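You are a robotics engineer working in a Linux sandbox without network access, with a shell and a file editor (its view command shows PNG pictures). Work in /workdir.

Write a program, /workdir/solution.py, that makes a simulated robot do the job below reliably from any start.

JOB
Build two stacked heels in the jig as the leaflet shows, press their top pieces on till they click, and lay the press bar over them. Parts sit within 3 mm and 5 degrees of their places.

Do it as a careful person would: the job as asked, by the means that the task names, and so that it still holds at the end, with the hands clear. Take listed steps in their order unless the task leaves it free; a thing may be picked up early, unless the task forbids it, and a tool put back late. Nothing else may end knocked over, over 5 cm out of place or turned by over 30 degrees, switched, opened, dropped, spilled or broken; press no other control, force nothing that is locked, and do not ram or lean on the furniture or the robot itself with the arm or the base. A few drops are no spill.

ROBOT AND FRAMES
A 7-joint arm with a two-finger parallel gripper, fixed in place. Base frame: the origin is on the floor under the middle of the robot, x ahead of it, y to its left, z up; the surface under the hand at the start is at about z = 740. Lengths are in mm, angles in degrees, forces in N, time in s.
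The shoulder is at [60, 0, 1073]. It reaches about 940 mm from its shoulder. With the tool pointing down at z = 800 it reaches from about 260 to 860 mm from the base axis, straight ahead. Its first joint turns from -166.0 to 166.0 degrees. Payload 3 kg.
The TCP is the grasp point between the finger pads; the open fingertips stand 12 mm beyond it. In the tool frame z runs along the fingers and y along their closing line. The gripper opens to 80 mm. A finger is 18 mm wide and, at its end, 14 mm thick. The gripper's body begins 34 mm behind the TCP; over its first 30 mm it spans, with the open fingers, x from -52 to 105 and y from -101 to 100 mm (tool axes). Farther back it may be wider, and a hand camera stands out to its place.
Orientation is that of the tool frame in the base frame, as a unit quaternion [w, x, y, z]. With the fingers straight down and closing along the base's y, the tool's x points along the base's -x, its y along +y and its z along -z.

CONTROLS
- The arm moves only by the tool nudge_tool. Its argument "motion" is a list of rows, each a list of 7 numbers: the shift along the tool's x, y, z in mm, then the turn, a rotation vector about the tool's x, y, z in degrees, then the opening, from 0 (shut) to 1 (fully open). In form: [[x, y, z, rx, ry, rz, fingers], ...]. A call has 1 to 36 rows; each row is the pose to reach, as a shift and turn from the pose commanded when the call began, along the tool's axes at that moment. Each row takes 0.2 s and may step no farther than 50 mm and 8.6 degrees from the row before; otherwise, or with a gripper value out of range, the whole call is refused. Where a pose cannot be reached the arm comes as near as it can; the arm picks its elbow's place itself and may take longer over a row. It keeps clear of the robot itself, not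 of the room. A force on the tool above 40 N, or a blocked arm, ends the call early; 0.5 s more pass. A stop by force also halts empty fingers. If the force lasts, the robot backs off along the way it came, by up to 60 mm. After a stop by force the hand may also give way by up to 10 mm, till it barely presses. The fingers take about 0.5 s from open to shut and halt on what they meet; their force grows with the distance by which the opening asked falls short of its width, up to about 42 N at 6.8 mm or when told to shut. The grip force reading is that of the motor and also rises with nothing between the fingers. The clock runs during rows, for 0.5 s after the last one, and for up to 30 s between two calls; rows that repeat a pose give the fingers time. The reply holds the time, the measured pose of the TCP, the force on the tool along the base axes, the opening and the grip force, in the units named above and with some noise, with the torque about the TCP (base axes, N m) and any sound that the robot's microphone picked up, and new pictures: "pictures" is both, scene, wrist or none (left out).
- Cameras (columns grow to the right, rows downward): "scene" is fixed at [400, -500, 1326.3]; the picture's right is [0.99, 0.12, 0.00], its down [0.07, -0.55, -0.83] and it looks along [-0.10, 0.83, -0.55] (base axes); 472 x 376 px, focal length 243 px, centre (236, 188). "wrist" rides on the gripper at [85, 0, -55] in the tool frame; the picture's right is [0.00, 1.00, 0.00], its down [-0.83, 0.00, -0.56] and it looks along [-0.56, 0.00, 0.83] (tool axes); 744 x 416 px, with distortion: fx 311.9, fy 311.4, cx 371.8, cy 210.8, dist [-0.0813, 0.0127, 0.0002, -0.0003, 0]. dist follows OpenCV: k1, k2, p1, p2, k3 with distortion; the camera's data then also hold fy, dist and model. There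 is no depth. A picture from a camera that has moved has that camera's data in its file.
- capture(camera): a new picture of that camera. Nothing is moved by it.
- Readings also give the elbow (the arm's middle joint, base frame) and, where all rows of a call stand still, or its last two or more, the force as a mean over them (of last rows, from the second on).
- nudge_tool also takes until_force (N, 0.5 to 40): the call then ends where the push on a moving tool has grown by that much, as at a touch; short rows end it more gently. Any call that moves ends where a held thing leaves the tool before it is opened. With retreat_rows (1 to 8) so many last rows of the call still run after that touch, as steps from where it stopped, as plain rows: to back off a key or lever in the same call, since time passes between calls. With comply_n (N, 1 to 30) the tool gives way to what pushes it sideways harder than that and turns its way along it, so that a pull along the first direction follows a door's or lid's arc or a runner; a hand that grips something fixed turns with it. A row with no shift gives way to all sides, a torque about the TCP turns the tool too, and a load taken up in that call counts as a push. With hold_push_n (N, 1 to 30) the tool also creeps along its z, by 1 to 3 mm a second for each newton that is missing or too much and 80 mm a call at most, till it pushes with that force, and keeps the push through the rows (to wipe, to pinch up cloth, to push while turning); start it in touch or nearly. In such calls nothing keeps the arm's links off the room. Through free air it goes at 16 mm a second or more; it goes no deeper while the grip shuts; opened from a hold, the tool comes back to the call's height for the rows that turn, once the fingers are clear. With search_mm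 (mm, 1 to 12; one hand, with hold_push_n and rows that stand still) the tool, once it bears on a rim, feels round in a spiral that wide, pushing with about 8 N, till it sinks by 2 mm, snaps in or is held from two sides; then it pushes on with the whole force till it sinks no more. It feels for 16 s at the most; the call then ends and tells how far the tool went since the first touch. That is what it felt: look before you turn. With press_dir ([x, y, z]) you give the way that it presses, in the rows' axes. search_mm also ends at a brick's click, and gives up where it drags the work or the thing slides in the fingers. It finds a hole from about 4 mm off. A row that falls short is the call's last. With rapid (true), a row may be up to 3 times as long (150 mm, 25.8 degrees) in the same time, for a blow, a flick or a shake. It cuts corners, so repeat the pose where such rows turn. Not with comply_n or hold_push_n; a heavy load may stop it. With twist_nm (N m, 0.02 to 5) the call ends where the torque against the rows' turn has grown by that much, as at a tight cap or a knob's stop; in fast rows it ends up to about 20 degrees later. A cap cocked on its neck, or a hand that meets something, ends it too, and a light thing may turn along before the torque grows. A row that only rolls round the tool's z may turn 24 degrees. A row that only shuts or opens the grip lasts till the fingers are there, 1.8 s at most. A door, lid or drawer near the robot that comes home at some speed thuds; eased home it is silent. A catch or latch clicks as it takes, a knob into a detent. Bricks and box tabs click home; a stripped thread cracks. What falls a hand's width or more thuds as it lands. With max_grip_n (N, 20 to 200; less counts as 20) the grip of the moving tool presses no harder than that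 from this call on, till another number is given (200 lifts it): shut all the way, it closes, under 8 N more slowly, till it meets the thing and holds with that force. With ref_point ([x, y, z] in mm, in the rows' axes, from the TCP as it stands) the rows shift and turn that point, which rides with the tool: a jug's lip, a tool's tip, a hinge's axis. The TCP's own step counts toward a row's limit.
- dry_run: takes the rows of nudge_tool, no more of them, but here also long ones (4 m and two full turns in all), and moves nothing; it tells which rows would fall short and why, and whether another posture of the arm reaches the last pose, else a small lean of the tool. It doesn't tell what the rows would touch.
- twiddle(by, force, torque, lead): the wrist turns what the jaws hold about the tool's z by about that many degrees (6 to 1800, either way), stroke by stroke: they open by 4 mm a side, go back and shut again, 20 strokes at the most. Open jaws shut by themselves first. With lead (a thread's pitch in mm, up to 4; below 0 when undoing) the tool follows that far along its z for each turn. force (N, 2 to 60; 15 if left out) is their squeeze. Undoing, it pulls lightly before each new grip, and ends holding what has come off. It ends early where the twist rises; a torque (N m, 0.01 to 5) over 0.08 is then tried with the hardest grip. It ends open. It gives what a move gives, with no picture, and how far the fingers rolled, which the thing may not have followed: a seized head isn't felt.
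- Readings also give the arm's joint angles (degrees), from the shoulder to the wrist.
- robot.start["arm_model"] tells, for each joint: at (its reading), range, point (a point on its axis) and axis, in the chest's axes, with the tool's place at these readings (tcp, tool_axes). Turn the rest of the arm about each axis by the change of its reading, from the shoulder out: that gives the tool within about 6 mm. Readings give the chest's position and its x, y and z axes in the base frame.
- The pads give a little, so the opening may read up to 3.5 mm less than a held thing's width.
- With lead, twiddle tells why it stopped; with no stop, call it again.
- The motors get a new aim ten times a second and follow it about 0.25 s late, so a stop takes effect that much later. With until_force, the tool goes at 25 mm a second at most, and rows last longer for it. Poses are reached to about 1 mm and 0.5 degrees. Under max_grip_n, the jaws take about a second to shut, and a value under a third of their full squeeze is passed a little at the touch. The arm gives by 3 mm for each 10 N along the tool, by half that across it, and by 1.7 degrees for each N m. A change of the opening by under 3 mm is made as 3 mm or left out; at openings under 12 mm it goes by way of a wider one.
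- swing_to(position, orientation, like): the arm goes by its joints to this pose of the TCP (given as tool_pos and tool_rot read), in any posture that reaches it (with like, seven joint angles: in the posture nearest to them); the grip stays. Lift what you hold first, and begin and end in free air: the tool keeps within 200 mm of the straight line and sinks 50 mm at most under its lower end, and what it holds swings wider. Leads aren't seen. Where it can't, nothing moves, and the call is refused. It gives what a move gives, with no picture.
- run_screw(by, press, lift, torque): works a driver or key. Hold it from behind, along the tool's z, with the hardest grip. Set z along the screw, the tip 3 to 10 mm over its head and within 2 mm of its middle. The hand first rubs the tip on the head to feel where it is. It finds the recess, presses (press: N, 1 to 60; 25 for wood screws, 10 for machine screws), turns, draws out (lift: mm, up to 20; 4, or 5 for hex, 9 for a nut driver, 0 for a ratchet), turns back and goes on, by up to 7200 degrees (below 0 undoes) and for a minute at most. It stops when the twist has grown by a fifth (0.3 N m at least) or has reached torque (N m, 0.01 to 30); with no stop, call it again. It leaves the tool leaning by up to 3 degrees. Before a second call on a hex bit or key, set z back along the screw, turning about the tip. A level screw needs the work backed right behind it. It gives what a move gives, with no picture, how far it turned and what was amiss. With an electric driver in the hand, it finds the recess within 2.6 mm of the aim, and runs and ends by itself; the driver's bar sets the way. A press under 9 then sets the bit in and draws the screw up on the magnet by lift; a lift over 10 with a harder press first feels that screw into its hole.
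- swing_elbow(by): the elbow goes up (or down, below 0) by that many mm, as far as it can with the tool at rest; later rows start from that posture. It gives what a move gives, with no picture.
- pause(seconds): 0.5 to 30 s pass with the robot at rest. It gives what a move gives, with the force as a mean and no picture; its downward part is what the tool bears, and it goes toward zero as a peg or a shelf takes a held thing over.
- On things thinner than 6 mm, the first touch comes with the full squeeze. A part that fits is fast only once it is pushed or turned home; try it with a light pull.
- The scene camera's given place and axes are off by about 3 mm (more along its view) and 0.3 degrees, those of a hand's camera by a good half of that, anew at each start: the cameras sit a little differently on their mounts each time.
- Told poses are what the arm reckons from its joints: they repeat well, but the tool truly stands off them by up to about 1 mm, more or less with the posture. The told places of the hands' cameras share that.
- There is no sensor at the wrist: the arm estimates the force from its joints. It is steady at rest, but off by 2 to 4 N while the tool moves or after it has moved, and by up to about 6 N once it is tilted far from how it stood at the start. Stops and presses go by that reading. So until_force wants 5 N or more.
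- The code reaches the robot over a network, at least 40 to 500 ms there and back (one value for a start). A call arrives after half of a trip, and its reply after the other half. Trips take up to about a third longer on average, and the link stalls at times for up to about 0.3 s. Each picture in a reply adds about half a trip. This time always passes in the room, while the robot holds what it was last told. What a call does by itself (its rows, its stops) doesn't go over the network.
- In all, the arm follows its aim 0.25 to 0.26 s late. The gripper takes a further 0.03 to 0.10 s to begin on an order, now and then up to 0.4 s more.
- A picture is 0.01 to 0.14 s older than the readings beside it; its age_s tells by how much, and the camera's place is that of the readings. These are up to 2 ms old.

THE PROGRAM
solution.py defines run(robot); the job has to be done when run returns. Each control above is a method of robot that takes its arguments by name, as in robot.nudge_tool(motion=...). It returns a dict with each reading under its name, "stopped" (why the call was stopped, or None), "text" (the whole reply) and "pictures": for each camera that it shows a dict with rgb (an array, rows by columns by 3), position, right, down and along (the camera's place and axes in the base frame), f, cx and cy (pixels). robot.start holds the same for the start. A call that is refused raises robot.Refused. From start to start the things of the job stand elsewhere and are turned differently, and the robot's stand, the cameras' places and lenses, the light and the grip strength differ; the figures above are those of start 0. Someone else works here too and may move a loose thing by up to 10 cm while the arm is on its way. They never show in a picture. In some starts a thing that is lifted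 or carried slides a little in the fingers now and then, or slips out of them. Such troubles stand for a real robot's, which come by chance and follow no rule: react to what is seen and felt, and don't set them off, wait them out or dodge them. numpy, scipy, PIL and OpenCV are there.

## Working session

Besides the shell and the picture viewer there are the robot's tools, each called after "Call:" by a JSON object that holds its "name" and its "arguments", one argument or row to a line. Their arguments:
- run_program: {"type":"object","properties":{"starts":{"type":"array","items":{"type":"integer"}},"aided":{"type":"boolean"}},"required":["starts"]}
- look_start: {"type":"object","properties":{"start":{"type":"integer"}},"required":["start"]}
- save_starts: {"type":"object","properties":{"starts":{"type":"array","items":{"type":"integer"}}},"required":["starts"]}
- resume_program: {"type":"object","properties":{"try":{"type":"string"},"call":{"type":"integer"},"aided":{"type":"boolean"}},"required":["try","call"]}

Start 0 reads:
clock: 0.0
tool_pos: [347.9, 438.4, 1049.3]
tool_rot: [0.0, 0.0, 1.0, 0.0]
contact_force: [0.0, 0.0, 0.0]
moment: [0.0, 0.0, 0.0]
finger_gap: 80.0
grasp_force: 0.1
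joint angles: [56.5, -2.6, 0.2, 125.0, 0.0, 57.6, 56.7]
elbow: [97.0, 57.0, 1392.0]
chest position: [0.0, 0.1, 1073.1]
chest axes: [[1.0, 0.0, 0.0], [0.0, 1.0, 0.0], [0.0, 0.0, 1.0]]
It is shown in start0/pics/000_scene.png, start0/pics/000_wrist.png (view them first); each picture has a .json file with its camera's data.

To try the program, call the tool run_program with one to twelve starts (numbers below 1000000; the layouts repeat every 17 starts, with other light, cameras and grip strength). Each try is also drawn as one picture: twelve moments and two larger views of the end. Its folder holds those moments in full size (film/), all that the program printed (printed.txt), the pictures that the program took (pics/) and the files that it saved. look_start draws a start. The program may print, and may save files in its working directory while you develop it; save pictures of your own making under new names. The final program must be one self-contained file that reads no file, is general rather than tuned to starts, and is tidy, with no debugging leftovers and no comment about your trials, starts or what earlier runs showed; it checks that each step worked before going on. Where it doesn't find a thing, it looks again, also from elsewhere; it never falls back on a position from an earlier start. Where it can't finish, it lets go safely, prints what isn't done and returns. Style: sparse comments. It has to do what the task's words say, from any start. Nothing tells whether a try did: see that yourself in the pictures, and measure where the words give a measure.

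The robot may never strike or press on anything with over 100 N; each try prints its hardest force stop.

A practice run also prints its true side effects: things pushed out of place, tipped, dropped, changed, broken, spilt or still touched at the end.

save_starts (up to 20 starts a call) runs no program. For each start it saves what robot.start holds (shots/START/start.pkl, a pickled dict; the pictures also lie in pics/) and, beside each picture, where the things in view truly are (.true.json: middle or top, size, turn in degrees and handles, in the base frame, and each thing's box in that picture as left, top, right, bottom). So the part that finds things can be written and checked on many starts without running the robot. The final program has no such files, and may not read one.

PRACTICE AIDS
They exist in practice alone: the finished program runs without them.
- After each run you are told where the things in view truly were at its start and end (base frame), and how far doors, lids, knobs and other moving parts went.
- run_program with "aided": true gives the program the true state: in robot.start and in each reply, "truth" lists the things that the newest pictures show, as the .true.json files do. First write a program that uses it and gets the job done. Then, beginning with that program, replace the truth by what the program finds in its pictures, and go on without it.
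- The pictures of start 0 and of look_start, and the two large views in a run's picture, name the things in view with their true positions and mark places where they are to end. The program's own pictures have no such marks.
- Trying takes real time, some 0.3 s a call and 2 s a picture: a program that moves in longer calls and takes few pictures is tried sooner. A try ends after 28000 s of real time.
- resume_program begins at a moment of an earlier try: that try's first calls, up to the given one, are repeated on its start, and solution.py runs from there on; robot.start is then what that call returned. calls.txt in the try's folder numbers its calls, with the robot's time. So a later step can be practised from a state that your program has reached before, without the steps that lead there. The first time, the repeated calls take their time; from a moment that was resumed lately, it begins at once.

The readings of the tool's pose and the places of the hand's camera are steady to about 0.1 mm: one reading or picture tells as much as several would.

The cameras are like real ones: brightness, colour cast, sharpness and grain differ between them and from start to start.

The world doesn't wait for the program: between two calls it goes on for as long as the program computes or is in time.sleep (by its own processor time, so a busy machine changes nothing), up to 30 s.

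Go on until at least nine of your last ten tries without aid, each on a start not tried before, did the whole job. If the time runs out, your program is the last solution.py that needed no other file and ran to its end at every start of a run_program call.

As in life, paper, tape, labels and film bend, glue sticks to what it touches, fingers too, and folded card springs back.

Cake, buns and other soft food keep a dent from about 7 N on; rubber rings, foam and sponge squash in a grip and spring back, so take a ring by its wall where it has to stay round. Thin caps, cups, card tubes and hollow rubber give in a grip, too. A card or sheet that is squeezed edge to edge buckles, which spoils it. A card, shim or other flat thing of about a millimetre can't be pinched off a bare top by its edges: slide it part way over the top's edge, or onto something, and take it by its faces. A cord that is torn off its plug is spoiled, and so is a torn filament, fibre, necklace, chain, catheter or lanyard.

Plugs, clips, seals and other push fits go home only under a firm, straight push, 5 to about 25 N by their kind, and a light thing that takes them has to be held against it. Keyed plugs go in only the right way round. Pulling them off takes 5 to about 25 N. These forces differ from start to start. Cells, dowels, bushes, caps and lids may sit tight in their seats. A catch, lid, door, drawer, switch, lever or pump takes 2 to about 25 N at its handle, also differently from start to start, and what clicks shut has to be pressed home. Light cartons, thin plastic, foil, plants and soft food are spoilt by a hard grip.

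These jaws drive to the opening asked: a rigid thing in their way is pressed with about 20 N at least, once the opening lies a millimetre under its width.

```bash
cd /workdir; ls -laR . | head -50; cat start0/pics/*.json
```

```text
.:
total 16
drwxr-xr-x  4 agent agent 4096 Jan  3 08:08 .
drwxr-xr-x 22 root  root  4096 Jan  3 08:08 ..
drwxr-xr-x  2 agent agent 4096 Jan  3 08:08 pics
drwxr-xr-x  3 agent agent 4096 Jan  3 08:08 start0

./pics:
total 8
drwxr-xr-x 2 agent agent 4096 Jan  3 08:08 .
drwxr-xr-x 4 agent agent 4096 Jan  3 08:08 ..

./start0:
total 12
drwxr-xr-x 3 agent agent 4096 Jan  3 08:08 .
drwxr-xr-x 4 agent agent 4096 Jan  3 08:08 ..
drwxr-xr-x 2 agent agent 4096 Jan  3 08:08 pics

./start0/pics:
total 736
drwxr-xr-x 2 agent agent   4096 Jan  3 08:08 .
drwxr-xr-x 3 agent agent   4096 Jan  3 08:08 ..
-rw-r--r-- 1 agent agent    194 Jan  1  1970 000_scene.json
-rw-r--r-- 1 agent agent 296542 Jan  1  1970 000_scene.png
-rw-r--r-- 1 agent agent    274 Jan  1  1970 000_wrist.json
-rw-r--r-- 1 agent agent 436349 Jan  1  1970 000_wrist.png
{"position": [400.0, -500.0, 1326.3], "right": [0.9927, 0.121, 0.0], "down": [0.0669, -0.5489, -0.8332], "along": [-0.1008, 0.8271, -0.5529], "f": 242.8, "cx": 236.0, "cy": 188.0, "age_s": 0.03}{"position": [262.3, 438.2, 1104.0], "right": [0.0019, 1.0, -0.0008], "down": [0.8277, -0.0011, 0.5611], "along": [0.5611, -0.0017, -0.8277], "f": 311.9, "cx": 371.8, "cy": 210.8, "fy": 311.4, "dist": [-0.0813, 0.0127, 0.0002, -0.0003, 0], "model": "radial", "age_s": 0.031}
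```

View /workdir/start0/pics/000_scene.png

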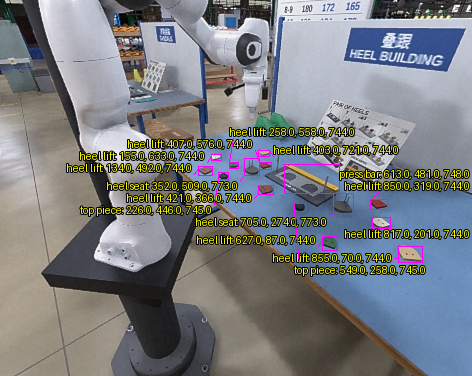

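View /workdir/start0/pics/000_wrist.png

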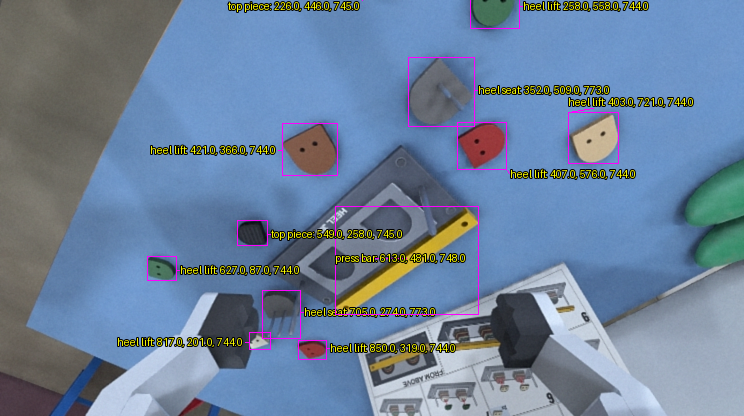

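Call:
{"name": "save_starts", "arguments": {
  "starts": [0,1,2,3,4,5,6,7,8,9,10,11,12,13,14,15,16]
}}

```text
shots/0: start.pkl, pics/000_scene.true.json, pics/000_wrist.true.json
shots/1: start.pkl, pics/000_scene.true.json, pics/000_wrist.true.json
shots/2: start.pkl, pics/000_scene.true.json, pics/000_wrist.true.json
shots/3: start.pkl, pics/000_scene.true.json, pics/000_wrist.true.json
shots/4: start.pkl, pics/000_scene.true.json, pics/000_wrist.true.json
shots/5: start.pkl, pics/000_scene.true.json, pics/000_wrist.true.json
shots/6: start.pkl, pics/000_scene.true.json, pics/000_wrist.true.json
shots/7: start.pkl, pics/000_scene.true.json, pics/000_wrist.true.json
shots/8: start.pkl, pics/000_scene.true.json, pics/000_wrist.true.json
shots/9: start.pkl, pics/000_scene.true.json, pics/000_wrist.true.json
shots/10: start.pkl, pics/000_scene.true.json, pics/000_wrist.true.json
shots/11: start.pkl, pics/000_scene.true.json, pics/000_wrist.true.json
shots/12: start.pkl, pics/000_scene.true.json, pics/000_wrist.true.json
shots/13: start.pkl, pics/000_scene.true.json, pics/000_wrist.true.json
shots/14: start.pkl, pics/000_scene.true.json, pics/000_wrist.true.json
shots/15: start.pkl, pics/000_scene.true.json, pics/000_wrist.true.json
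shots/16: start.pkl, pics/000_scene.true.json, pics/000_wrist.true.json
```

```bash
cd /workdir; ls -R shots | head -30; cat shots/0/pics/*.true.json; nproc; free -g; python3 -c "import cv2, scipy, numpy, sys; print(cv2.__version__, scipy.__version__, numpy.__version__, sys.version)"; pip list 2>/dev/null
```

```text
shots:
0
1
10
11
12
13
14
15
16
2
3
4
5
6
7
8
9

shots/0:
pics
start.pkl

shots/0/pics:
000_scene.json
000_scene.png
000_scene.true.json
000_wrist.json
000_wrist.png
000_wrist.true.json
{"time_s": 0.0, "things": [{"name": "heel seat", "centre": [352.0, 509.0, 773.0], "size": [58.0, 60.0, 66.0], "yaw": -132.0, "tilt": 0, "foot_top_z": [740.0, 806.0], "box": [244, 158, 259, 175]}, {"name": "heel lift", "centre": [134.0, 492.0, 744.0], "size": [55.0, 57.0, 9.0], "yaw": -42.0, "tilt": 0, "foot_top_z": [740.0, 749.0], "box": [198, 166, 212, 175]}, {"name": "heel lift", "centre": [403.0, 721.0, 744.0], "size": [52.0, 54.0, 9.0], "yaw": -55.0, "tilt": 0, "foot_top_z": [740.0, 749.0], "box": [258, 150, 269, 156]}, {"name": "heel lift", "centre": [407.0, 576.0, 744.0], "size": [48.0, 50.0, 9.0], "yaw": 34.0, "tilt": 0, "foot_top_z": [740.0, 749.0], "box": [259, 162, 271, 169]}, {"name": "heel lift", "centre": [155.0, 633.0, 744.0], "size": [44.0, 46.0, 9.0], "yaw": -61.0, "tilt": 0, "foot_top_z": [740.0, 749.0], "box": [211, 154, 221, 160]}, {"name": "heel lift", "centre": [258.0, 558.0, 744.0], "size": [41.0, 43.0, 9.0], "yaw": -90.0, "tilt": 0, "foot_top_z": [740.0, 749.0], "box": [229, 162, 238, 168]}, {"name": "heel seat", "centre": [705.0, 274.0, 773.0], "size": [58.0, 60.0, 66.0], "yaw": 99.0, "tilt": 0, "foot_top_z": [740.0, 806.0], "box": [333, 193, 353, 213]}, {"name": "heel lift", "centre": [421.0, 366.0, 744.0], "size": [55.0, 57.0, 9.0], "yaw": -64.0, "tilt":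 0, "foot_top_z": [740.0, 749.0], "box": [258, 185, 273, 194]}, {"name": "heel lift", "centre": [855.0, 70.0, 744.0], "size": [52.0, 54.0, 9.0], "yaw": 0.0, "tilt": 0, "foot_top_z": [740.0, 749.0], "box": [398, 246, 422, 262]}, {"name": "heel lift", "centre": [850.0, 319.0, 744.0], "size": [48.0, 50.0, 9.0], "yaw": 22.0, "tilt": 0, "foot_top_z": [740.0, 749.0], "box": [370, 199, 387, 209]}, {"name": "heel lift", "centre": [817.0, 201.0, 744.0], "size": [44.0, 46.0, 9.0], "yaw": 118.0, "tilt": 0, "foot_top_z": [740.0, 749.0], "box": [372, 217, 390, 228]}, {"name": "heel lift", "centre": [627.0, 87.0, 744.0], "size": [41.0, 43.0, 9.0], "yaw": -19.0, "tilt": 0, "foot_top_z": [740.0, 749.0], "box": [322, 236, 337, 250]}, {"name": "press bar", "centre": [613.0, 481.0, 748.0], "size": [280.0, 26.0, 16.0], "yaw": -44.0, "tilt": 0, "foot_top_z": [740.0, 756.0], "box": [284, 164, 339, 193]}, {"name": "top piece", "centre": [226.0, 446.0, 745.0], "size": [38.0, 39.0, 10.0], "yaw": -127.0, "tilt": 0, "foot_top_z": [740.0, 750.0], "box": [218, 172, 228, 179]}, {"name": "top piece", "centre": [549.0, 258.0, 745.0], "size": [38.0, 39.0, 10.0], "yaw": -175.0, "tilt": 0, "foot_top_z": [740.0, 750.0], "box": [294, 203, 305, 211]}]}{"time_s": 0.0, "things": [{"name": "heel seat", "centre": [352.0, 509.0, 773.0], "size": [58.0, 60.0, 66.0], "yaw": -132.0, "tilt": 0, "foot_top_z": [740.0, 806.0], "box": [408, 57, 474, 126]}, {"name": "heel lift", "centre": [134.0, 492.0, 744.0], "size": [55.0, 57.0, 9.0], "yaw": -42.0, "tilt": 0, "foot_top_z": [740.0, 749.0]}, {"name": "heel lift", "centre": [403.0, 721.0, 744.0], "size": [52.0, 54.0, 9.0], "yaw": -55.0, "tilt": 0, "foot_top_z": [740.0, 749.0], "box": [568, 112, 618, 163]}, {"name": "heel lift", "centre": [407.0, 576.0, 744.0], "size": [48.0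, 50.0, 9.0], "yaw": 34.0, "tilt": 0, "foot_top_z": [740.0, 749.0], "box": [457, 122, 506, 169]}, {"name": "heel lift", "centre": [155.0, 633.0, 744.0], "size": [44.0, 46.0, 9.0], "yaw": -61.0, "tilt": 0, "foot_top_z": [740.0, 749.0]}, {"name": "heel lift", "centre": [258.0, 558.0, 744.0], "size": [41.0, 43.0, 9.0], "yaw": -90.0, "tilt": 0, "foot_top_z": [740.0, 749.0], "box": [470, -19, 519, 28]}, {"name": "heel seat", "centre": [705.0, 274.0, 773.0], "size": [58.0, 60.0, 66.0], "yaw": 99.0, "tilt": 0, "foot_top_z": [740.0, 806.0], "box": [262, 290, 300, 338]}, {"name": "heel lift", "centre": [421.0, 366.0, 744.0], "size": [55.0, 57.0, 9.0], "yaw": -64.0, "tilt": 0, "foot_top_z": [740.0, 749.0], "box": [282, 123, 337, 175]}, {"name": "heel lift", "centre": [855.0, 70.0, 744.0], "size": [52.0, 54.0, 9.0], "yaw": 0.0, "tilt": 0, "foot_top_z": [740.0, 749.0]}, {"name": "heel lift", "centre": [850.0, 319.0, 744.0], "size": [48.0, 50.0, 9.0], "yaw": 22.0, "tilt": 0, "foot_top_z": [740.0, 749.0], "box": [298, 340, 326, 359]}, {"name": "heel lift", "centre": [817.0, 201.0, 744.0], "size": [44.0, 46.0, 9.0], "yaw": 118.0, "tilt": 0, "foot_top_z": [740.0, 749.0], "box": [249, 332, 270, 349]}, {"name": "heel lift", "centre": [627.0, 87.0, 744.0], "size": [41.0, 43.0, 9.0], "yaw": -19.0, "tilt": 0, "foot_top_z": [740.0, 749.0], "box": [147, 256, 176, 280]}, {"name": "press bar", "centre": [613.0, 481.0, 748.0], "size": [280.0, 26.0, 16.0], "yaw": -44.0, "tilt": 0, "foot_top_z": [740.0, 756.0], "box": [335, 206, 478, 314]}, {"name": "top piece", "centre": [226.0, 446.0, 745.0], "size": [38.0, 39.0, 10.0], "yaw": -127.0, "tilt": 0, "foot_top_z": [740.0, 750.0], "box": [366, -20, 392, -14]}, {"name": "top piece", "centre": [549.0, 258.0, 745.0], "size": [38.0, 39.0, 10.0], "yaw": -175.0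, "tilt": 0, "foot_top_z": [740.0, 750.0], "box": [237, 220, 267, 245]}]}2
               total        used        free      shared  buff/cache   available
Mem:               3           0           3           0           0           3
Swap:              0           0           0
4.12.0 1.16.1 2.3.5 3.13.15 (main, Aug  5 2026, 12:25:43) [GCC 15.3.0]
```

```bash
cd /workdir; cat > mont.py <<'E'
import sys, cv2, numpy as np
def mont(files, out, cols=3, scale=1.0):
    ims=[cv2.imread(f) if isinstance(f,str) else f for f in files]
    ims=[cv2.resize(i,None,fx=scale,fy=scale,interpolation=cv2.INTER_CUBIC if scale>1 else cv2.INTER_AREA) for i in ims]
    h=max(i.shape[0] for i in ims); w=max(i.shape[1] for i in ims)
    rows=(len(ims)+cols-1)//cols
    M=np.zeros((rows*h,cols*w,3),np.uint8)
    for k,i in enumerate(ims):
        M[k//cols*h:k//cols*h+i.shape[0],k%cols*w:k%cols*w+i.shape[1]]=i
    cv2.imwrite(out,M)
if __name__=='__main__':
    mont(sys.argv[4:],sys.argv[1],int(sys.argv[2]),float(sys.argv[3]))
E
python3 mont.py m1.png 3 0.9 shots/{1,2,3,4,5,6,7,8,9}/pics/000_wrist.png
python3 mont.py m2.png 4 1 shots/{1,2,3,4,5,6,7,8,9,10,11,12}/pics/000_scene.png
python3 -c "
import pickle
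d=pickle.load(open('shots/0/start.pkl','rb'))
for k,v in d.items():
    if k!='pictures': print(k,v)
print({k:{a:b for a,b in v.items() if a!='rgb'} for k,v in d['pictures'].items()})
for i in range(17):
    d=pickle.load(open(f'shots/{i}/start.pkl','rb'))
    print(i,d['tool_pos'],d['tool_rot'],d.get('chest position'),d['pictures']['scene']['position'],d['pictures']['scene']['f'],d['pictures']['wrist']['f'],d['pictures']['wrist']['rgb'].shape,d['pictures']['scene']['rgb'].shape)
"
```

```text
stopped None
text clock: 0.0
tool_pos: [347.9, 438.4, 1049.3]
tool_rot: [0.0, 0.0, 1.0, 0.0]
contact_force: [0.0, 0.0, 0.0]
moment: [0.0, 0.0, 0.0]
finger_gap: 80.0
grasp_force: 0.1
joint angles: [56.5, -2.6, 0.2, 125.0, 0.0, 57.6, 56.7]
elbow: [97.0, 57.0, 1392.0]
chest position: [0.0, 0.1, 1073.1]
chest axes: [[1.0, 0.0, 0.0], [0.0, 1.0, 0.0], [0.0, 0.0, 1.0]]
clock 0.0
tool_pos [347.9, 438.4, 1049.3]
tool_rot [0.0, 0.0, 1.0, 0.0]
contact_force [0.0, 0.0, 0.0]
moment [0.0, 0.0, 0.0]
finger_gap 80.0
grasp_force 0.1
joint angles [56.5, -2.6, 0.2, 125.0, 0.0, 57.6, 56.7]
elbow [97.0, 57.0, 1392.0]
chest position [0.0, 0.1, 1073.1]
chest axes [[1.0, 0.0, 0.0], [0.0, 1.0, 0.0], [0.0, 0.0, 1.0]]
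arm_model {'at': [56.54, -2.6, 0.17, 124.97, 0.03, 57.62, 56.68], 'range': [[-164.0, 164.0], [-99.0, 99.0], [-164.0, 164.0], [6.0, 174.0], [-164.0, 164.0], [-33.0, 179.0], [-209.0, 119.0]], 'point': [[60.0, 0.0, 0.0], [60.0, 0.0, 0.0], [52.1, -12.0, 315.7], [97.3, 56.9, 319.4], [299.6, 364.9, 183.5], [299.6, 364.9, 183.5], [347.9, 438.5, 76.5]], 'axis': [[0.0, 0.0, 1.0], [-0.8342, 0.5514, 0.0], [-0.025, -0.0379, 0.999], [-0.8359, 0.5489, -0.0001], [0.4637, 0.7059, -0.5354], [-0.8357, 0.5492, 0.0003], [-0.0002, 0.0002, -1.0]], 'slides': [False, False, False, False, False, False, False], 'tcp': [347.9, 438.5, -23.5], 'tool_axes': [[-1.0, -0.0003, 0.0002], [-0.0003, 1.0, 0.0002], [-0.0002, 0.0002, -1.0]]}
{'scene': {'position': array([ 400. , -500. , 1326.3]), 'right': array([0.9927, 0.121 , 0.    ]), 'down': array([ 0.0669, -0.5489, -0.8332]), 'along': array([-0.1008,  0.8271, -0.5529]), 'f': 242.8, 'cx': 236.0, 'cy': 188.0, 'age_s': 0.03}, 'wrist': {'position': array([ 262.3,  438.2, 1104. ]), 'right': array([ 1.9e-03,  1.0e+00, -8.0e-04]), 'down': array([ 0.8277, -0.0011,  0.5611]), 'along': array([ 0.5611, -0.0017, -0.8277]), 'f': 311.9, 'cx': 371.8, 'cy': 210.8, 'fy': 311.4, 'dist': array([-0.0813,  0.0127,  0.0002, -0.0003,  0.    ]), 'model': 'radial', 'age_s': 0.031}}
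0 [347.9, 438.4, 1049.3] [0.0, 0.0, 1.0, 0.0] [0.0, 0.1, 1073.1] [ 400.  -500.  1326.3] 242.8 311.9 (416, 744, 3) (376, 472, 3)
1 [430.6, -108.4, 1114.2] [0.0, 0.001, 1.0, 0.0] [0.0, -0.0, 1073.1] [ 220.   500.  1486.3] 158.2 311.9 (416, 744, 3) (376, 472, 3)
2 [422.1, -23.6, 1121.4] [0.001, 0.0, 1.0, 0.001] [-0.0, -0.0, 1073.0] [  50.   500.  1486.3] 158.2 311.9 (416, 744, 3) (376, 472, 3)
3 [555.4, 43.9, 1114.3] [-0.001, 0.001, 1.0, 0.001] [0.0, 0.0, 1072.9] [  50.  -650.  1486.3] 203.5 311.9 (416, 744, 3) (376, 472, 3)
4 [492.5, -155.1, 1119.4] [-0.001, 0.0, 1.0, 0.0] [-0.0, -0.1, 1072.9] [ 220.   650.  1486.8] 178.8 311.9 (416, 744, 3) (376, 472, 3)
5 [413.4, 64.4, 1073.8] [0.0, 0.0, 1.0, 0.0] [-0.1, 0.2, 1072.9] [ 400.   500.  1486.3] 186.7 311.9 (416, 744, 3) (376, 472, 3)
6 [364.8, 319.8, 1074.8] [0.0, 0.0, 1.0, 0.0] [-0.0, 0.1, 1073.0] [  50.  -650.  1486.8] 214.4 311.9 (416, 744, 3) (376, 472, 3)
7 [11.3, 407.2, 1052.9] [0.0, 0.0, 1.0, 0.001] [0.0, 0.1, 1072.9] [ 400.  -650.  1326.8] 242.0 311.9 (416, 744, 3) (376, 472, 3)
8 [311.8, -371.3, 1114.7] [0.001, 0.001, 1.0, 0.002] [0.1, -0.1, 1073.3] [  50.   500.  1326.3] 200.0 311.9 (416, 744, 3) (376, 472, 3)
9 [553.9, 30.2, 1060.7] [0.001, 0.0, 1.0, 0.001] [0.1, 0.1, 1073.0] [ 220.  -500.  1326.3] 188.6 311.9 (416, 744, 3) (376, 472, 3)
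10 [317.9, 460.6, 1108.7] [0.0, 0.0, 1.0, 0.0] [0.1, 0.0, 1073.1] [ 400.  -500.  1486.8] 218.9 311.9 (416, 744, 3) (376, 472, 3)
11 [224.7, 445.0, 1115.6] [0.0, -0.001, 1.0, 0.0] [-0.0, 0.1, 1073.0] [ 400.   650.  1326.8] 158.2 311.9 (416, 744, 3) (376, 472, 3)
12 [357.5, 336.4, 1125.7] [0.0, -0.001, 1.0, -0.001] [0.0, -0.1, 1072.8] [ 400.  -500.  1486.8] 224.6 311.9 (416, 744, 3) (376, 472, 3)
13 [59.3, 395.3, 1116.7] [-0.003, 0.002, 1.0, 0.0] [0.1, -0.1, 1073.1] [ 220.   650.  1486.8] 213.7 311.9 (416, 744, 3) (376, 472, 3)
14 [447.0, 52.1, 1108.5] [0.0, 0.0, 1.0, 0.0] [-0.0, -0.1, 1072.9] [  50.   500.  1326.3] 192.4 311.9 (416, 744, 3) (376, 472, 3)
15 [321.7, -362.9, 1121.6] [0.0, 0.0, 1.0, 0.0] [-0.1, 0.1, 1072.9] [ 400.  -650.  1486.8] 201.2 311.9 (416, 744, 3) (376, 472, 3)
16 [428.7, 228.7, 1119.6] [-0.001, 0.0, 1.0, 0.0] [-0.1, -0.1, 1073.1] [  50.  -650.  1486.8] 226.5 311.9 (416, 744, 3) (376, 472, 3)
```

View /workdir/m1.png

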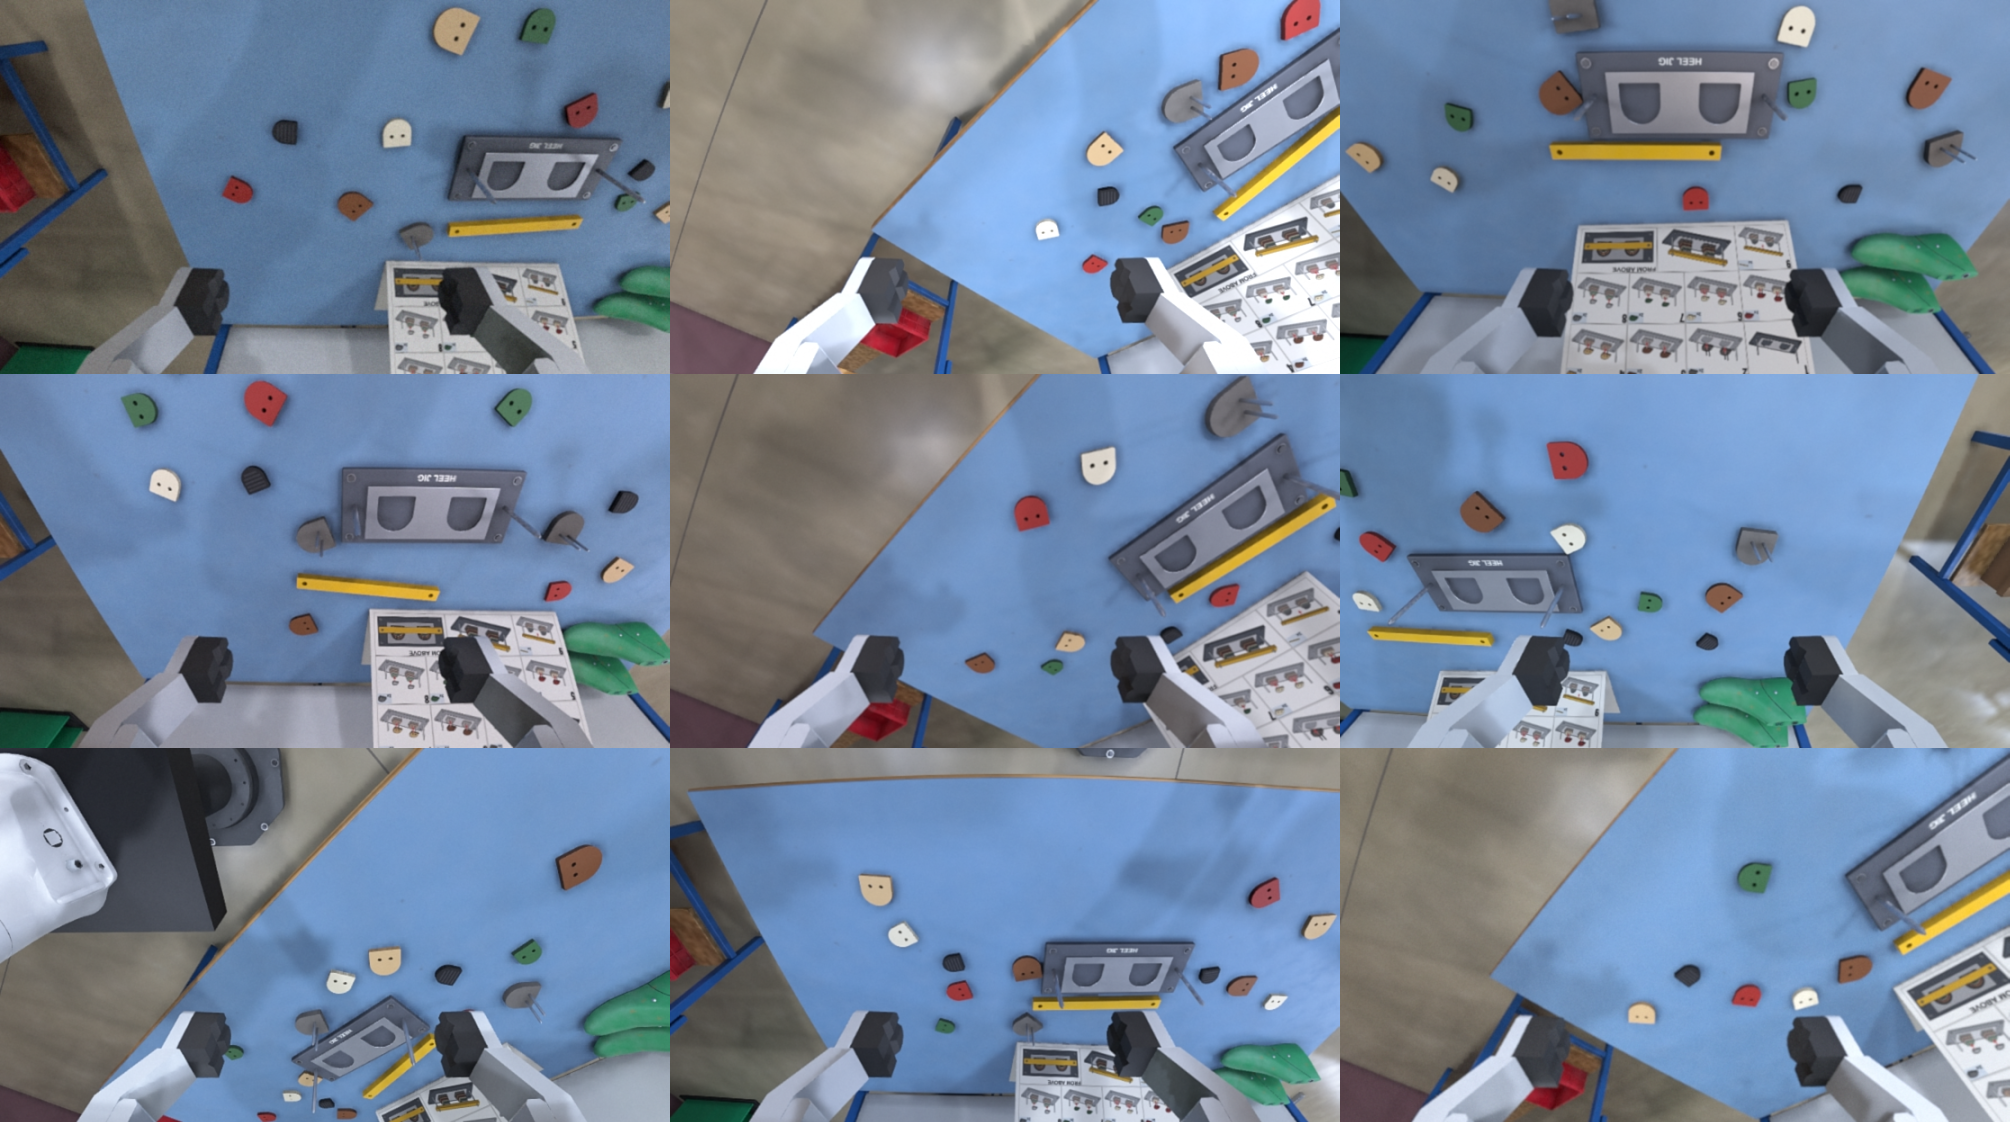

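View /workdir/m2.png

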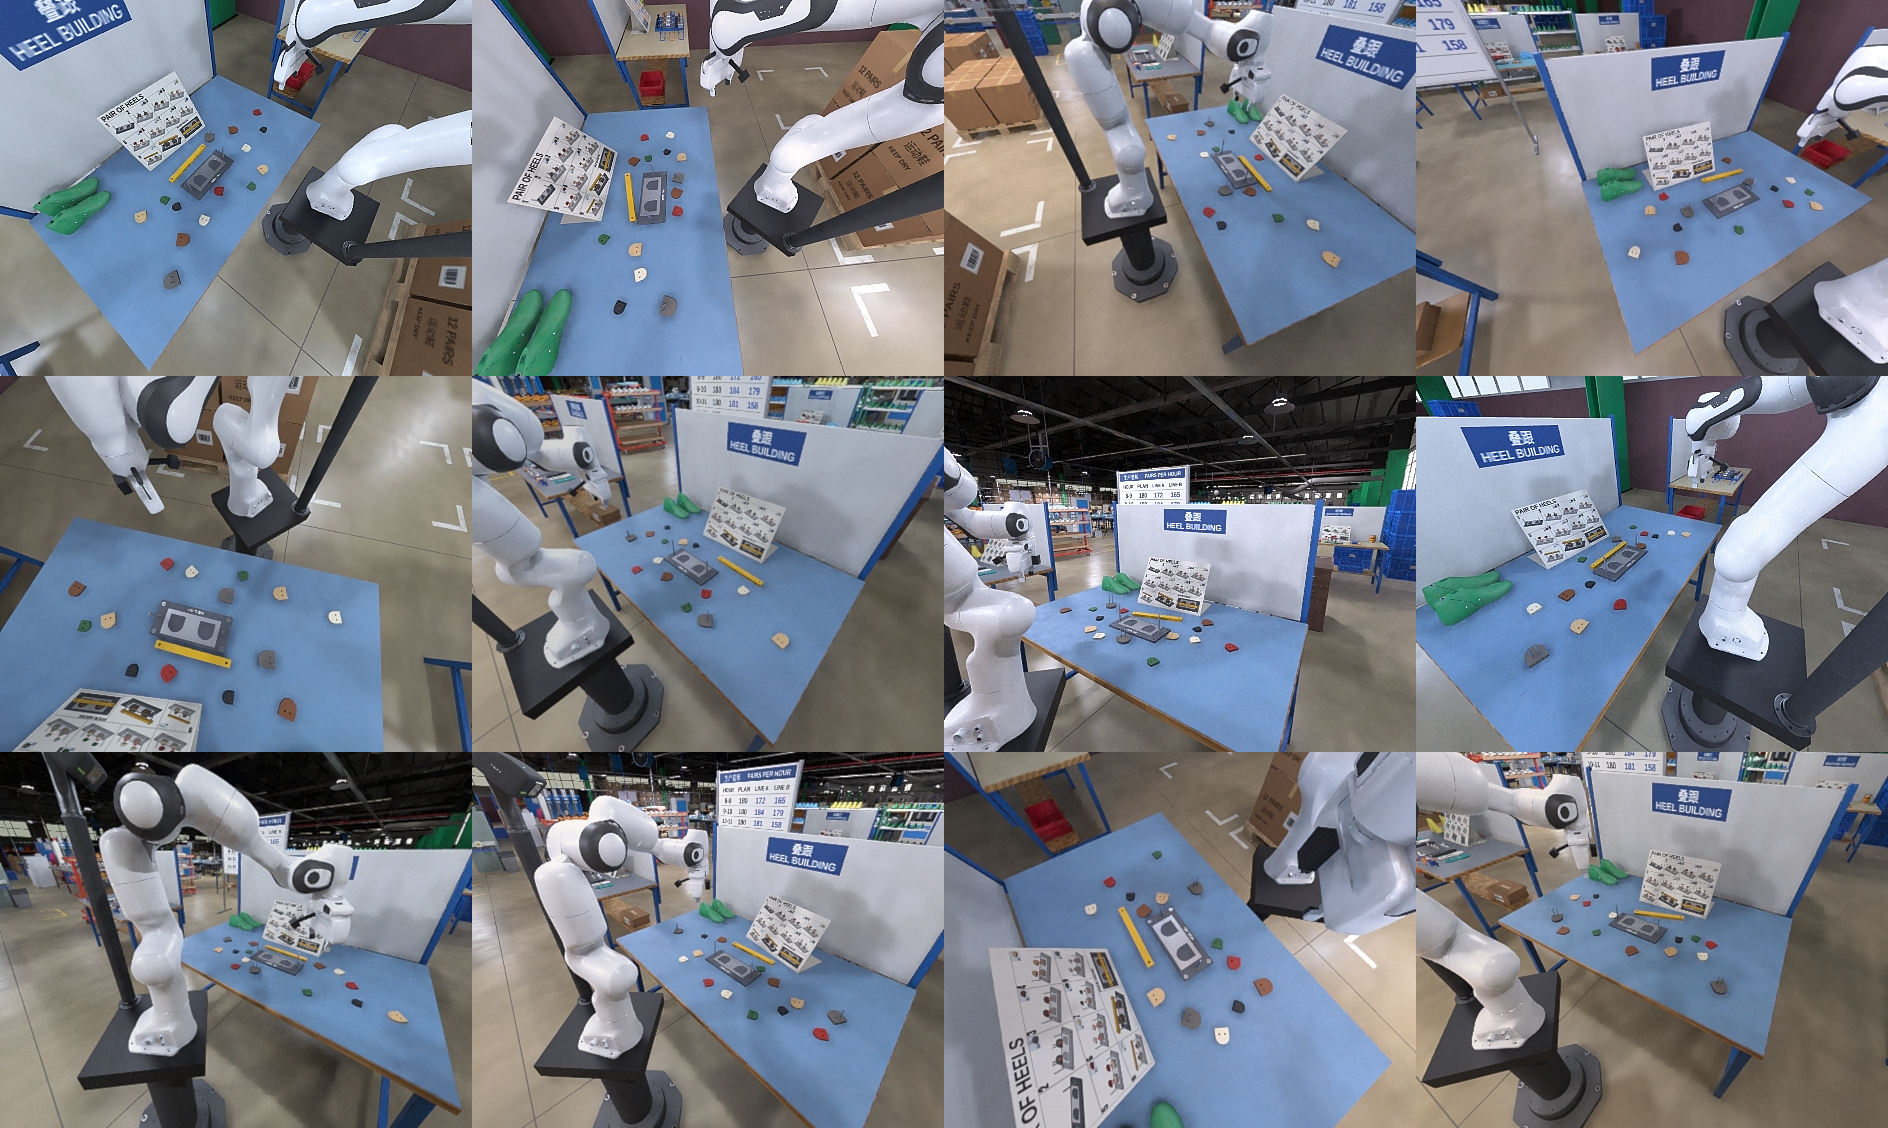

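```bash
cd /workdir; python3 -c "
import json,math
for i in range(17):
    T={}
    for c in ('scene','wrist'):
        for t in json.load(open(f'shots/{i}/pics/000_{c}.true.json'))['things']:
            T[(t['name'],tuple(t['centre']))]=t
    print('start',i,len(T))
    for t in T.values():
        print('   ',t['name'][:9],int(t['size'][0]),[int(x) for x in t['centre']],int(t['yaw']),'r=%d'%math.hypot(t['centre'][0]-60,t['centre'][1]),end=';')
    print()
"
```

```text
start 0 15
    heel seat 58 [352, 509, 773] -132 r=586;    heel lift 55 [134, 492, 744] -42 r=497;    heel lift 52 [403, 721, 744] -55 r=798;    heel lift 48 [407, 576, 744] 34 r=672;    heel lift 44 [155, 633, 744] -61 r=640;    heel lift 41 [258, 558, 744] -90 r=592;    heel seat 58 [705, 274, 773] 99 r=700;    heel lift 55 [421, 366, 744] -64 r=514;    heel lift 52 [855, 70, 744] 0 r=798;    heel lift 48 [850, 319, 744] 22 r=851;    heel lift 44 [817, 201, 744] 118 r=783;    heel lift 41 [627, 87, 744] -19 r=573;    press bar 280 [613, 481, 748] -44 r=732;    top piece 38 [226, 446, 745] -127 r=475;    top piece 38 [549, 258, 745] -175 r=552;
start 1 15
    heel seat 58 [385, 713, 773] -28 r=783;    heel lift 55 [458, 572, 744] 126 r=696;    heel lift 52 [687, 618, 744] 59 r=880;    heel lift 48 [482, 296, 744] -59 r=515;    heel lift 44 [441, 453, 744] 16 r=591;    heel lift 41 [666, 493, 744] -78 r=781;    heel seat 58 [742, 63, 773] 32 r=684;    heel lift 55 [666, -74, 744] 139 r=610;    heel lift 52 [370, 53, 744] 162 r=314;    heel lift 48 [636, -284, 744] -32 r=642;    heel lift 44 [521, -7, 744] 96 r=461;    heel lift 41 [360, 174, 744] 86 r=346;    press bar 280 [720, 263, 748] -87 r=710;    top piece 38 [592, 483, 745] -28 r=718;    top piece 38 [520, -188, 745] 173 r=496;
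start 2 15
    heel seat 58 [90, 686, 773] 115 r=686;    heel lift 55 [408, 332, 744] 19 r=480;    heel lift 52 [352, 641, 744] -45 r=704;    heel lift 48 [333, 396, 744] 118 r=480;    heel lift 44 [258, 685, 744] 150 r=713;    heel lift 41 [501, 704, 744] -76 r=830;    heel seat 58 [466, 256, 773] -155 r=479;    heel lift 55 [748, 343, 744] -76 r=768;    heel lift 52 [553, 143, 744] -130 r=513;    heel lift 48 [846, 181, 744] -123 r=806;    heel lift 44 [731, 61, 744] 106 r=673;    heel lift 41 [696, 276, 744] 59 r=693;    press bar 280 [578, 493, 748] -31 r=715;    top piece 38 [232, 810, 745] 22 r=828;    top piece 38 [648, 174, 745] 12 r=613;
start 3 15
    heel seat 58 [672, 516, 773] -68 r=800;    heel lift 55 [571, 434, 744] -104 r=670;    heel lift 52 [364, 445, 744] 63 r=538;    heel lift 48 [777, 82, 744] 94 r=721;    heel lift 44 [490, 207, 744] 81 r=477;    heel lift 41 [583, 234, 744] -79 r=572;    heel seat 58 [468, -89, 773] 96 r=417;    heel lift 55 [587, -134, 744] -147 r=543;    heel lift 52 [683, -523, 744] 25 r=813;    heel lift 48 [343, -176, 744] 30 r=333;    heel lift 44 [731, -383, 744] 48 r=772;    heel lift 41 [618, -308, 744] -108 r=637;    press bar 280 [677, -22, 748] -90 r=617;    top piece 38 [767, 373, 745] -180 r=799;    top piece 38 [367, -260, 745] -102 r=402;
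start 4 15
    heel seat 58 [622, 256, 773] 82 r=617;    heel lift 55 [441, 405, 744] 158 r=556;    heel lift 52 [721, 419, 744] -113 r=782;    heel lift 48 [772, 315, 744] 10 r=778;    heel lift 44 [553, 573, 744] -135 r=755;    heel lift 41 [433, 97, 744] 55 r=385;    heel seat 58 [644, -192, 773] -159 r=614;    heel lift 55 [868, -229, 744] -162 r=839;    heel lift 52 [359, -365, 744] 133 r=471;    heel lift 48 [433, -254, 744] 146 r=451;    heel lift 44 [546, -427, 744] 63 r=646;    heel lift 41 [437, -429, 744] 9 r=571;    press bar 280 [757, -90, 748] 83 r=702;    top piece 38 [573, 350, 745] -2 r=621;    top piece 38 [542, -282, 745] 110 r=558;
start 5 15
    heel seat 58 [348, 623, 773] -126 r=686;    heel lift 55 [370, 780, 744] 127 r=839;    heel lift 52 [167, 457, 744] -115 r=469;    heel lift 48 [665, 478, 744] -167 r=771;    heel lift 44 [43, 641, 744] -119 r=641;    heel lift 41 [250, 316, 744] 75 r=368;    heel seat 58 [355, 350, 773] -136 r=457;    heel lift 55 [862, 13, 744] -57 r=802;    heel lift 52 [788, 202, 744] -15 r=755;    heel lift 48 [499, 101, 744] 106 r=450;    heel lift 44 [431, 191, 744] -76 r=417;    heel lift 41 [870, 173, 744] 49 r=828;    press bar 280 [563, 470, 748] -45 r=688;    top piece 38 [523, 650, 745] -129 r=798;    top piece 38 [768, 407, 745] 139 r=816;
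start 6 15
    heel seat 58 [512, 445, 773] -97 r=634;    heel lift 55 [616, 402, 744] 140 r=686;    heel lift 52 [705, 187, 744] -55 r=671;    heel lift 48 [377, 177, 744] 1 r=363;    heel lift 44 [494, 156, 744] 24 r=461;    heel lift 41 [632, 274, 744] -12 r=634;    heel seat 58 [400, -291, 773] 36 r=447;    heel lift 55 [455, 19, 744] -146 r=395;    heel lift 52 [539, -557, 744] -98 r=734;    heel lift 48 [505, -197, 744] 127 r=486;    heel lift 44 [635, -306, 744] 80 r=651;    heel lift 41 [393, -192, 744] 166 r=384;    press bar 280 [732, -210, 748] -92 r=704;    top piece 38 [742, 388, 745] -34 r=784;    top piece 38 [732, 108, 745] -27 r=680;
start 7 15
    heel seat 58 [307, 756, 773] -177 r=795;    heel lift 55 [51, 754, 744] 33 r=754;    heel lift 52 [223, 490, 744] -83 r=516;    heel lift 48 [375, 672, 744] 131 r=742;    heel lift 44 [271, 414, 744] -107 r=464;    heel lift 41 [209, 736, 744] -42 r=750;    heel seat 58 [379, 357, 773] -164 r=478;    heel lift 55 [796, 438, 744] -1 r=856;    heel lift 52 [599, 339, 744] -121 r=636;    heel lift 48 [820, 203, 744] 13 r=786;    heel lift 44 [686, 290, 744] 1 r=689;    heel lift 41 [485, 177, 744] 26 r=460;    press bar 280 [552, 552, 748] 153 r=739;    top piece 38 [253, 602, 745] 166 r=632;    top piece 38 [728, 378, 745] -162 r=767;
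start 8 15
    heel seat 58 [523, 384, 773] -107 r=601;    heel lift 55 [644, 152, 744] -179 r=603;    heel lift 52 [489, 243, 744] -85 r=493;    heel lift 48 [423, 90, 744] -148 r=373;    heel lift 44 [700, 270, 744] -96 r=694;    heel lift 41 [784, -62, 744] -72 r=726;    heel seat 58 [760, -323, 773] -137 r=770;    heel lift 55 [586, -328, 744] 102 r=619;    heel lift 52 [418, -585, 744] -95 r=685;    heel lift 48 [652, -469, 744] -164 r=755;    heel lift 44 [509, -561, 744] -154 r=718;    heel lift 41 [768, -510, 744] -23 r=872;    press bar 280 [684, -170, 748] -90 r=646;    top piece 38 [611, 62, 745] -81 r=554;    top piece 38 [574, -473, 745] -168 r=698;
start 9 13
    heel seat 58 [296, 752, 773] 14 r=788;    heel lift 55 [477, 668, 744] -72 r=787;    heel lift 52 [230, 601, 744] -39 r=624;    heel lift 48 [314, 392, 744] 57 r=467;    heel lift 44 [383, 450, 744] 129 r=553;    heel seat 58 [414, 340, 773] 153 r=490;    heel lift 55 [788, 349, 744] 17 r=807;    heel lift 52 [899, -35, 744] 85 r=839;    heel lift 48 [852, 164, 744] 80 r=808;    heel lift 44 [860, 275, 744] 113 r=845;    heel lift 41 [620, 137, 744] 173 r=576;    press bar 280 [643, 507, 748] -46 r=772;    top piece 38 [800, 54, 745] 46 r=741;
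start 10 15
    heel seat 58 [149, 774, 773] -100 r=779;    heel lift 55 [441, 681, 744] -125 r=780;    heel lift 52 [296, 529, 744] 26 r=579;    heel lift 48 [372, 291, 744] -71 r=426;    heel lift 44 [220, 466, 744] 132 r=492;    heel lift 41 [641, 404, 744] -76 r=707;    heel seat 58 [891, 111, 773] 17 r=838;    heel lift 55 [683, 306, 744] 71 r=694;    heel lift 52 [755, 173, 744] 159 r=716;    heel lift 48 [800, 31, 744] 81 r=740;    heel lift 44 [451, 217, 744] 58 r=447;    heel lift 41 [560, 106, 744] -112 r=511;    press bar 280 [610, 541, 748] -43 r=771;    top piece 38 [322, 721, 745] 64 r=767;    top piece 38 [684, 136, 745] 29 r=638;
start 11 15
    heel seat 58 [349, 713, 773] 79 r=769;    heel lift 55 [116, 557, 744] 123 r=559;    heel lift 52 [481, 666, 744] 137 r=787;    heel lift 48 [230, 497, 744] 1 r=525;    heel lift 44 [245, 741, 744] 16 r=763;    heel lift 41 [298, 431, 744] 175 r=492;    heel seat 58 [421, 198, 773] 46 r=411;    heel lift 55 [622, 352, 744] -31 r=663;    heel lift 52 [560, 277, 744] 1 r=571;    heel lift 48 [811, 239, 744] 51 r=788;    heel lift 44 [839, 390, 744] 35 r=871;    heel lift 41 [641, 34, 744] 141 r=581;    press bar 280 [621, 465, 748] 132 r=728;    top piece 38 [199, 645, 745] 81 r=659;    top piece 38 [697, 295, 745] 14 r=701;
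start 12 15
    heel seat 58 [143, 599, 773] -179 r=604;    heel lift 55 [183, 482, 744] -123 r=497;    heel lift 52 [235, 802, 744] 159 r=820;    heel lift 48 [307, 714, 744] 178 r=755;    heel lift 44 [444, 551, 744] 137 r=671;    heel lift 41 [345, 423, 744] -172 r=510;    heel seat 58 [796, -44, 773] 175 r=737;    heel lift 55 [493, 255, 744] 16 r=502;    heel lift 52 [673, 199, 744] -76 r=644;    heel lift 48 [873, 199, 744] 21 r=837;    heel lift 44 [801, 131, 744] 160 r=752;    heel lift 41 [818, 258, 744] 34 r=800;    press bar 280 [693, 489, 748] -26 r=799;    top piece 38 [367, 786, 745] 177 r=843;    top piece 38 [734, 267, 745] 152 r=724;
start 13 15
    heel seat 58 [170, 705, 773] 50 r=713;    heel lift 55 [257, 533, 744] 131 r=568;    heel lift 52 [140, 583, 744] -48 r=588;    heel lift 48 [403, 664, 744] 30 r=747;    heel lift 44 [205, 815, 744] 176 r=827;    heel lift 41 [356, 605, 744] -15 r=673;    heel seat 58 [548, 235, 773] 176 r=541;    heel lift 55 [699, 220, 744] -23 r=675;    heel lift 52 [738, 113, 744] -175 r=687;    heel lift 48 [778, 305, 744] 86 r=780;    heel lift 44 [621, 7, 744] 143 r=561;    heel lift 41 [299, 383, 744] -34 r=451;    press bar 280 [625, 491, 748] -60 r=748;    top piece 38 [433, 742, 745] 77 r=830;    top piece 38 [864, 175, 745] 10 r=822;
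start 14 15
    heel seat 58 [692, 429, 773] -23 r=763;    heel lift 55 [555, 312, 744] 147 r=585;    heel lift 52 [727, 184, 744] -73 r=691;    heel lift 48 [604, 135, 744] -162 r=560;    heel lift 44 [437, 456, 744] 80 r=591;    heel lift 41 [759, -119, 744] -49 r=709;    heel seat 58 [851, -300, 773] -146 r=845;    heel lift 55 [769, -525, 744] 147 r=882;    heel lift 52 [376, -297, 744] 142 r=433;    heel lift 48 [394, -491, 744] -85 r=593;    heel lift 44 [763, -204, 744] 164 r=732;    heel lift 41 [685, -301, 744] -48 r=693;    press bar 280 [696, -114, 748] -89 r=646;    top piece 38 [726, 269, 745] 39 r=718;    top piece 38 [436, -186, 745] 140 r=419;
start 15 15
    heel seat 58 [458, 349, 773] 22 r=529;    heel lift 55 [622, 410, 744] -166 r=695;    heel lift 52 [701, 11, 744] -177 r=641;    heel lift 48 [506, 204, 744] -126 r=490;    heel lift 44 [629, 147, 744] 123 r=587;    heel lift 41 [812, 94, 744] -5 r=757;    heel seat 58 [537, -379, 773] -77 r=609;    heel lift 55 [560, -277, 744] 14 r=571;    heel lift 52 [443, -651, 744] -150 r=755;    heel lift 48 [660, -567, 744] 21 r=825;    heel lift 44 [739, -438, 744] 29 r=808;    heel lift 41 [392, -497, 744] 29 r=597;    press bar 280 [746, -222, 748] 97 r=721;    top piece 38 [622, 263, 745] 88 r=620;    top piece 38 [424, -281, 745] -154 r=459;
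start 16 15
    heel seat 58 [600, 626, 773] 57 r=826;    heel lift 55 [692, 321, 744] 109 r=708;    heel lift 52 [775, 415, 744] 95 r=826;    heel lift 48 [407, 521, 744] -74 r=625;    heel lift 44 [392, 225, 744] 128 r=401;    heel lift 41 [477, 158, 744] -82 r=445;    heel seat 58 [590, -27, 773] -33 r=530;    heel lift 55 [754, -112, 744] -169 r=702;    heel lift 52 [370, -22, 744] -83 r=310;    heel lift 48 [866, -231, 744] -49 r=838;    heel lift 44 [588, -168, 744] 105 r=554;    heel lift 41 [457, -284, 744] 70 r=488;    press bar 280 [724, 103, 748] -69 r=671;    top piece 38 [567, 333, 745] -77 r=606;    top piece 38 [647, -289, 745] -28 r=654;
```

Call:
{"name": "look_start", "arguments": {
  "start": 3
}}

```text
clock: 0.0
tool_pos: [555.4, 43.9, 1114.3]
tool_rot: [-0.001, 0.001, 1.0, 0.001]
contact_force: [0.0, 0.0, 0.0]
moment: [0.0, 0.0, 0.0]
finger_gap: 79.9
grasp_force: 0.0
joint angles: [4.7, -10.3, 0.3, 123.8, 0.2, 66.6, 5.0]
elbow: [83.9, 2.0, 1399.0]
chest position: [0.0, 0.0, 1072.9]
chest axes: [[1.0, -0.0002, 0.0], [0.0002, 1.0, 0.0], [0.0, 0.0, 1.0]]
pictures: runs/002_start3/pics/000_scene.png, runs/002_start3/pics/000_wrist.png
```

View /workdir/runs/002_start3/pics/000_wrist.png

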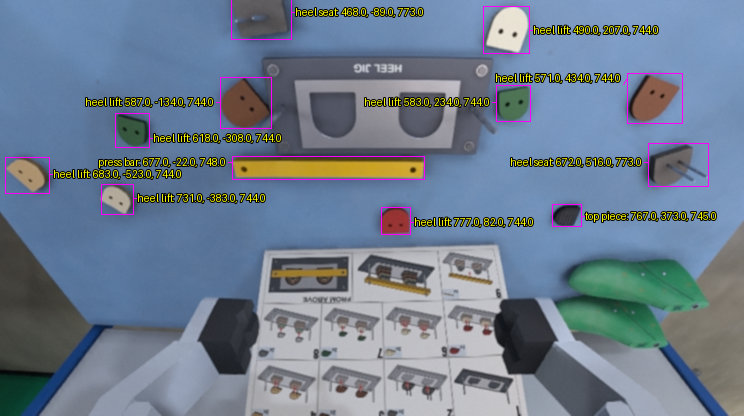

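```bash
cd /workdir; cat > base0.py <<'E'
import numpy as np, cv2, pickle, math
from scipy.spatial.transform import Rotation as Rot

def quatR(q): return Rot.from_quat([q[1],q[2],q[3],q[0]]).as_matrix()
def Rz(a): return Rot.from_euler('z',a,degrees=True).as_matrix()
def Ry(a): return Rot.from_euler('y',a,degrees=True).as_matrix()
DOWN=np.diag([-1.,1,-1])
def ori(yaw,pitch=0): return Rz(yaw)@Ry(-pitch)@DOWN
class Arm:
    def __init__(s,robot):
        s.r=robot; s.last=robot.start; s.sync(); s.g=1.0; s.n=0
    def sync(s):
        s.p=np.array(s.last['tool_pos'],float); s.R=quatR(s.last['tool_rot'])
    def go(s,p,R=None,g=None,step=45,hold=0,**kw):
        p=np.array(p,float); R=s.R if R is None else R
        if g is not None: s.g=g
        d=s.R.T@(p-s.p); rv=Rot.from_matrix(s.R.T@R).as_rotvec(degrees=True)
        n=max(1,int(math.ceil(max(np.linalg.norm(d)/step,np.linalg.norm(rv)/8))))
        if n+hold>36:
            s.go((p+s.p)/2,s.R@Rot.from_rotvec(rv/2,degrees=True).as_matrix(),step=step); return s.go(p,R,step=step,hold=hold,**kw)
        rows=[[*(d*k/n),*(rv*k/n),s.g] for k in list(range(1,n+1))+[n]*hold]
        s.last=s.r.nudge_tool(motion=[[float(x) for x in r] for r in rows],**kw)
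        if s.last['stopped']: s.sync()
        else: s.p,s.R=p,R
        print('GO',p.round(1),kw,'->',s.last['text'].replace('\n',' | '))
        return s.last
    def snap(s,name=None):
        r=s.r.capture(camera='wrist'); pic=r['pictures']['wrist']
        s.n+=1
        pickle.dump({'pic':pic,'last':{k:v for k,v in s.last.items() if k!='pictures'},'truth':r.get('truth')},open(f'snap_{s.n:03d}.pkl','wb'))
        return pic
CAM=np.array([85,0,-55.])
E
cat base0.py > solution.py; cat >> solution.py <<'E'
def run(robot):
    a=Arm(robot)
    R=ori(0,12)
    for c in [(730,60,1040),(770,-40,1020),(770,160,1020),(740,160,950),(740,60,950),(740,-40,950)]:
        a.go(np.array(c)-R@CAM,R); a.snap()
    print(robot.capture(camera='wrist')['text'])
    R=ori(0,-34)
    for c in [(580,60,1100),(580,60,1000),(580,-40,1000),(580,160,1000)]:
        a.go(np.array(c)-R@CAM,R); a.snap()
    R=ori(0,0)
    for c in [(470,60,950),(470,-40,950),(470,160,950),(400,-89,900)]:
        a.go(np.array(c)-R@CAM,R); a.snap()
    R=ori(0,30)
    for c in [(370,60,900),(330,-89,880)]:
        a.go(np.array(c)-R@CAM,R); a.snap()
E
```

```text
(no output)
```

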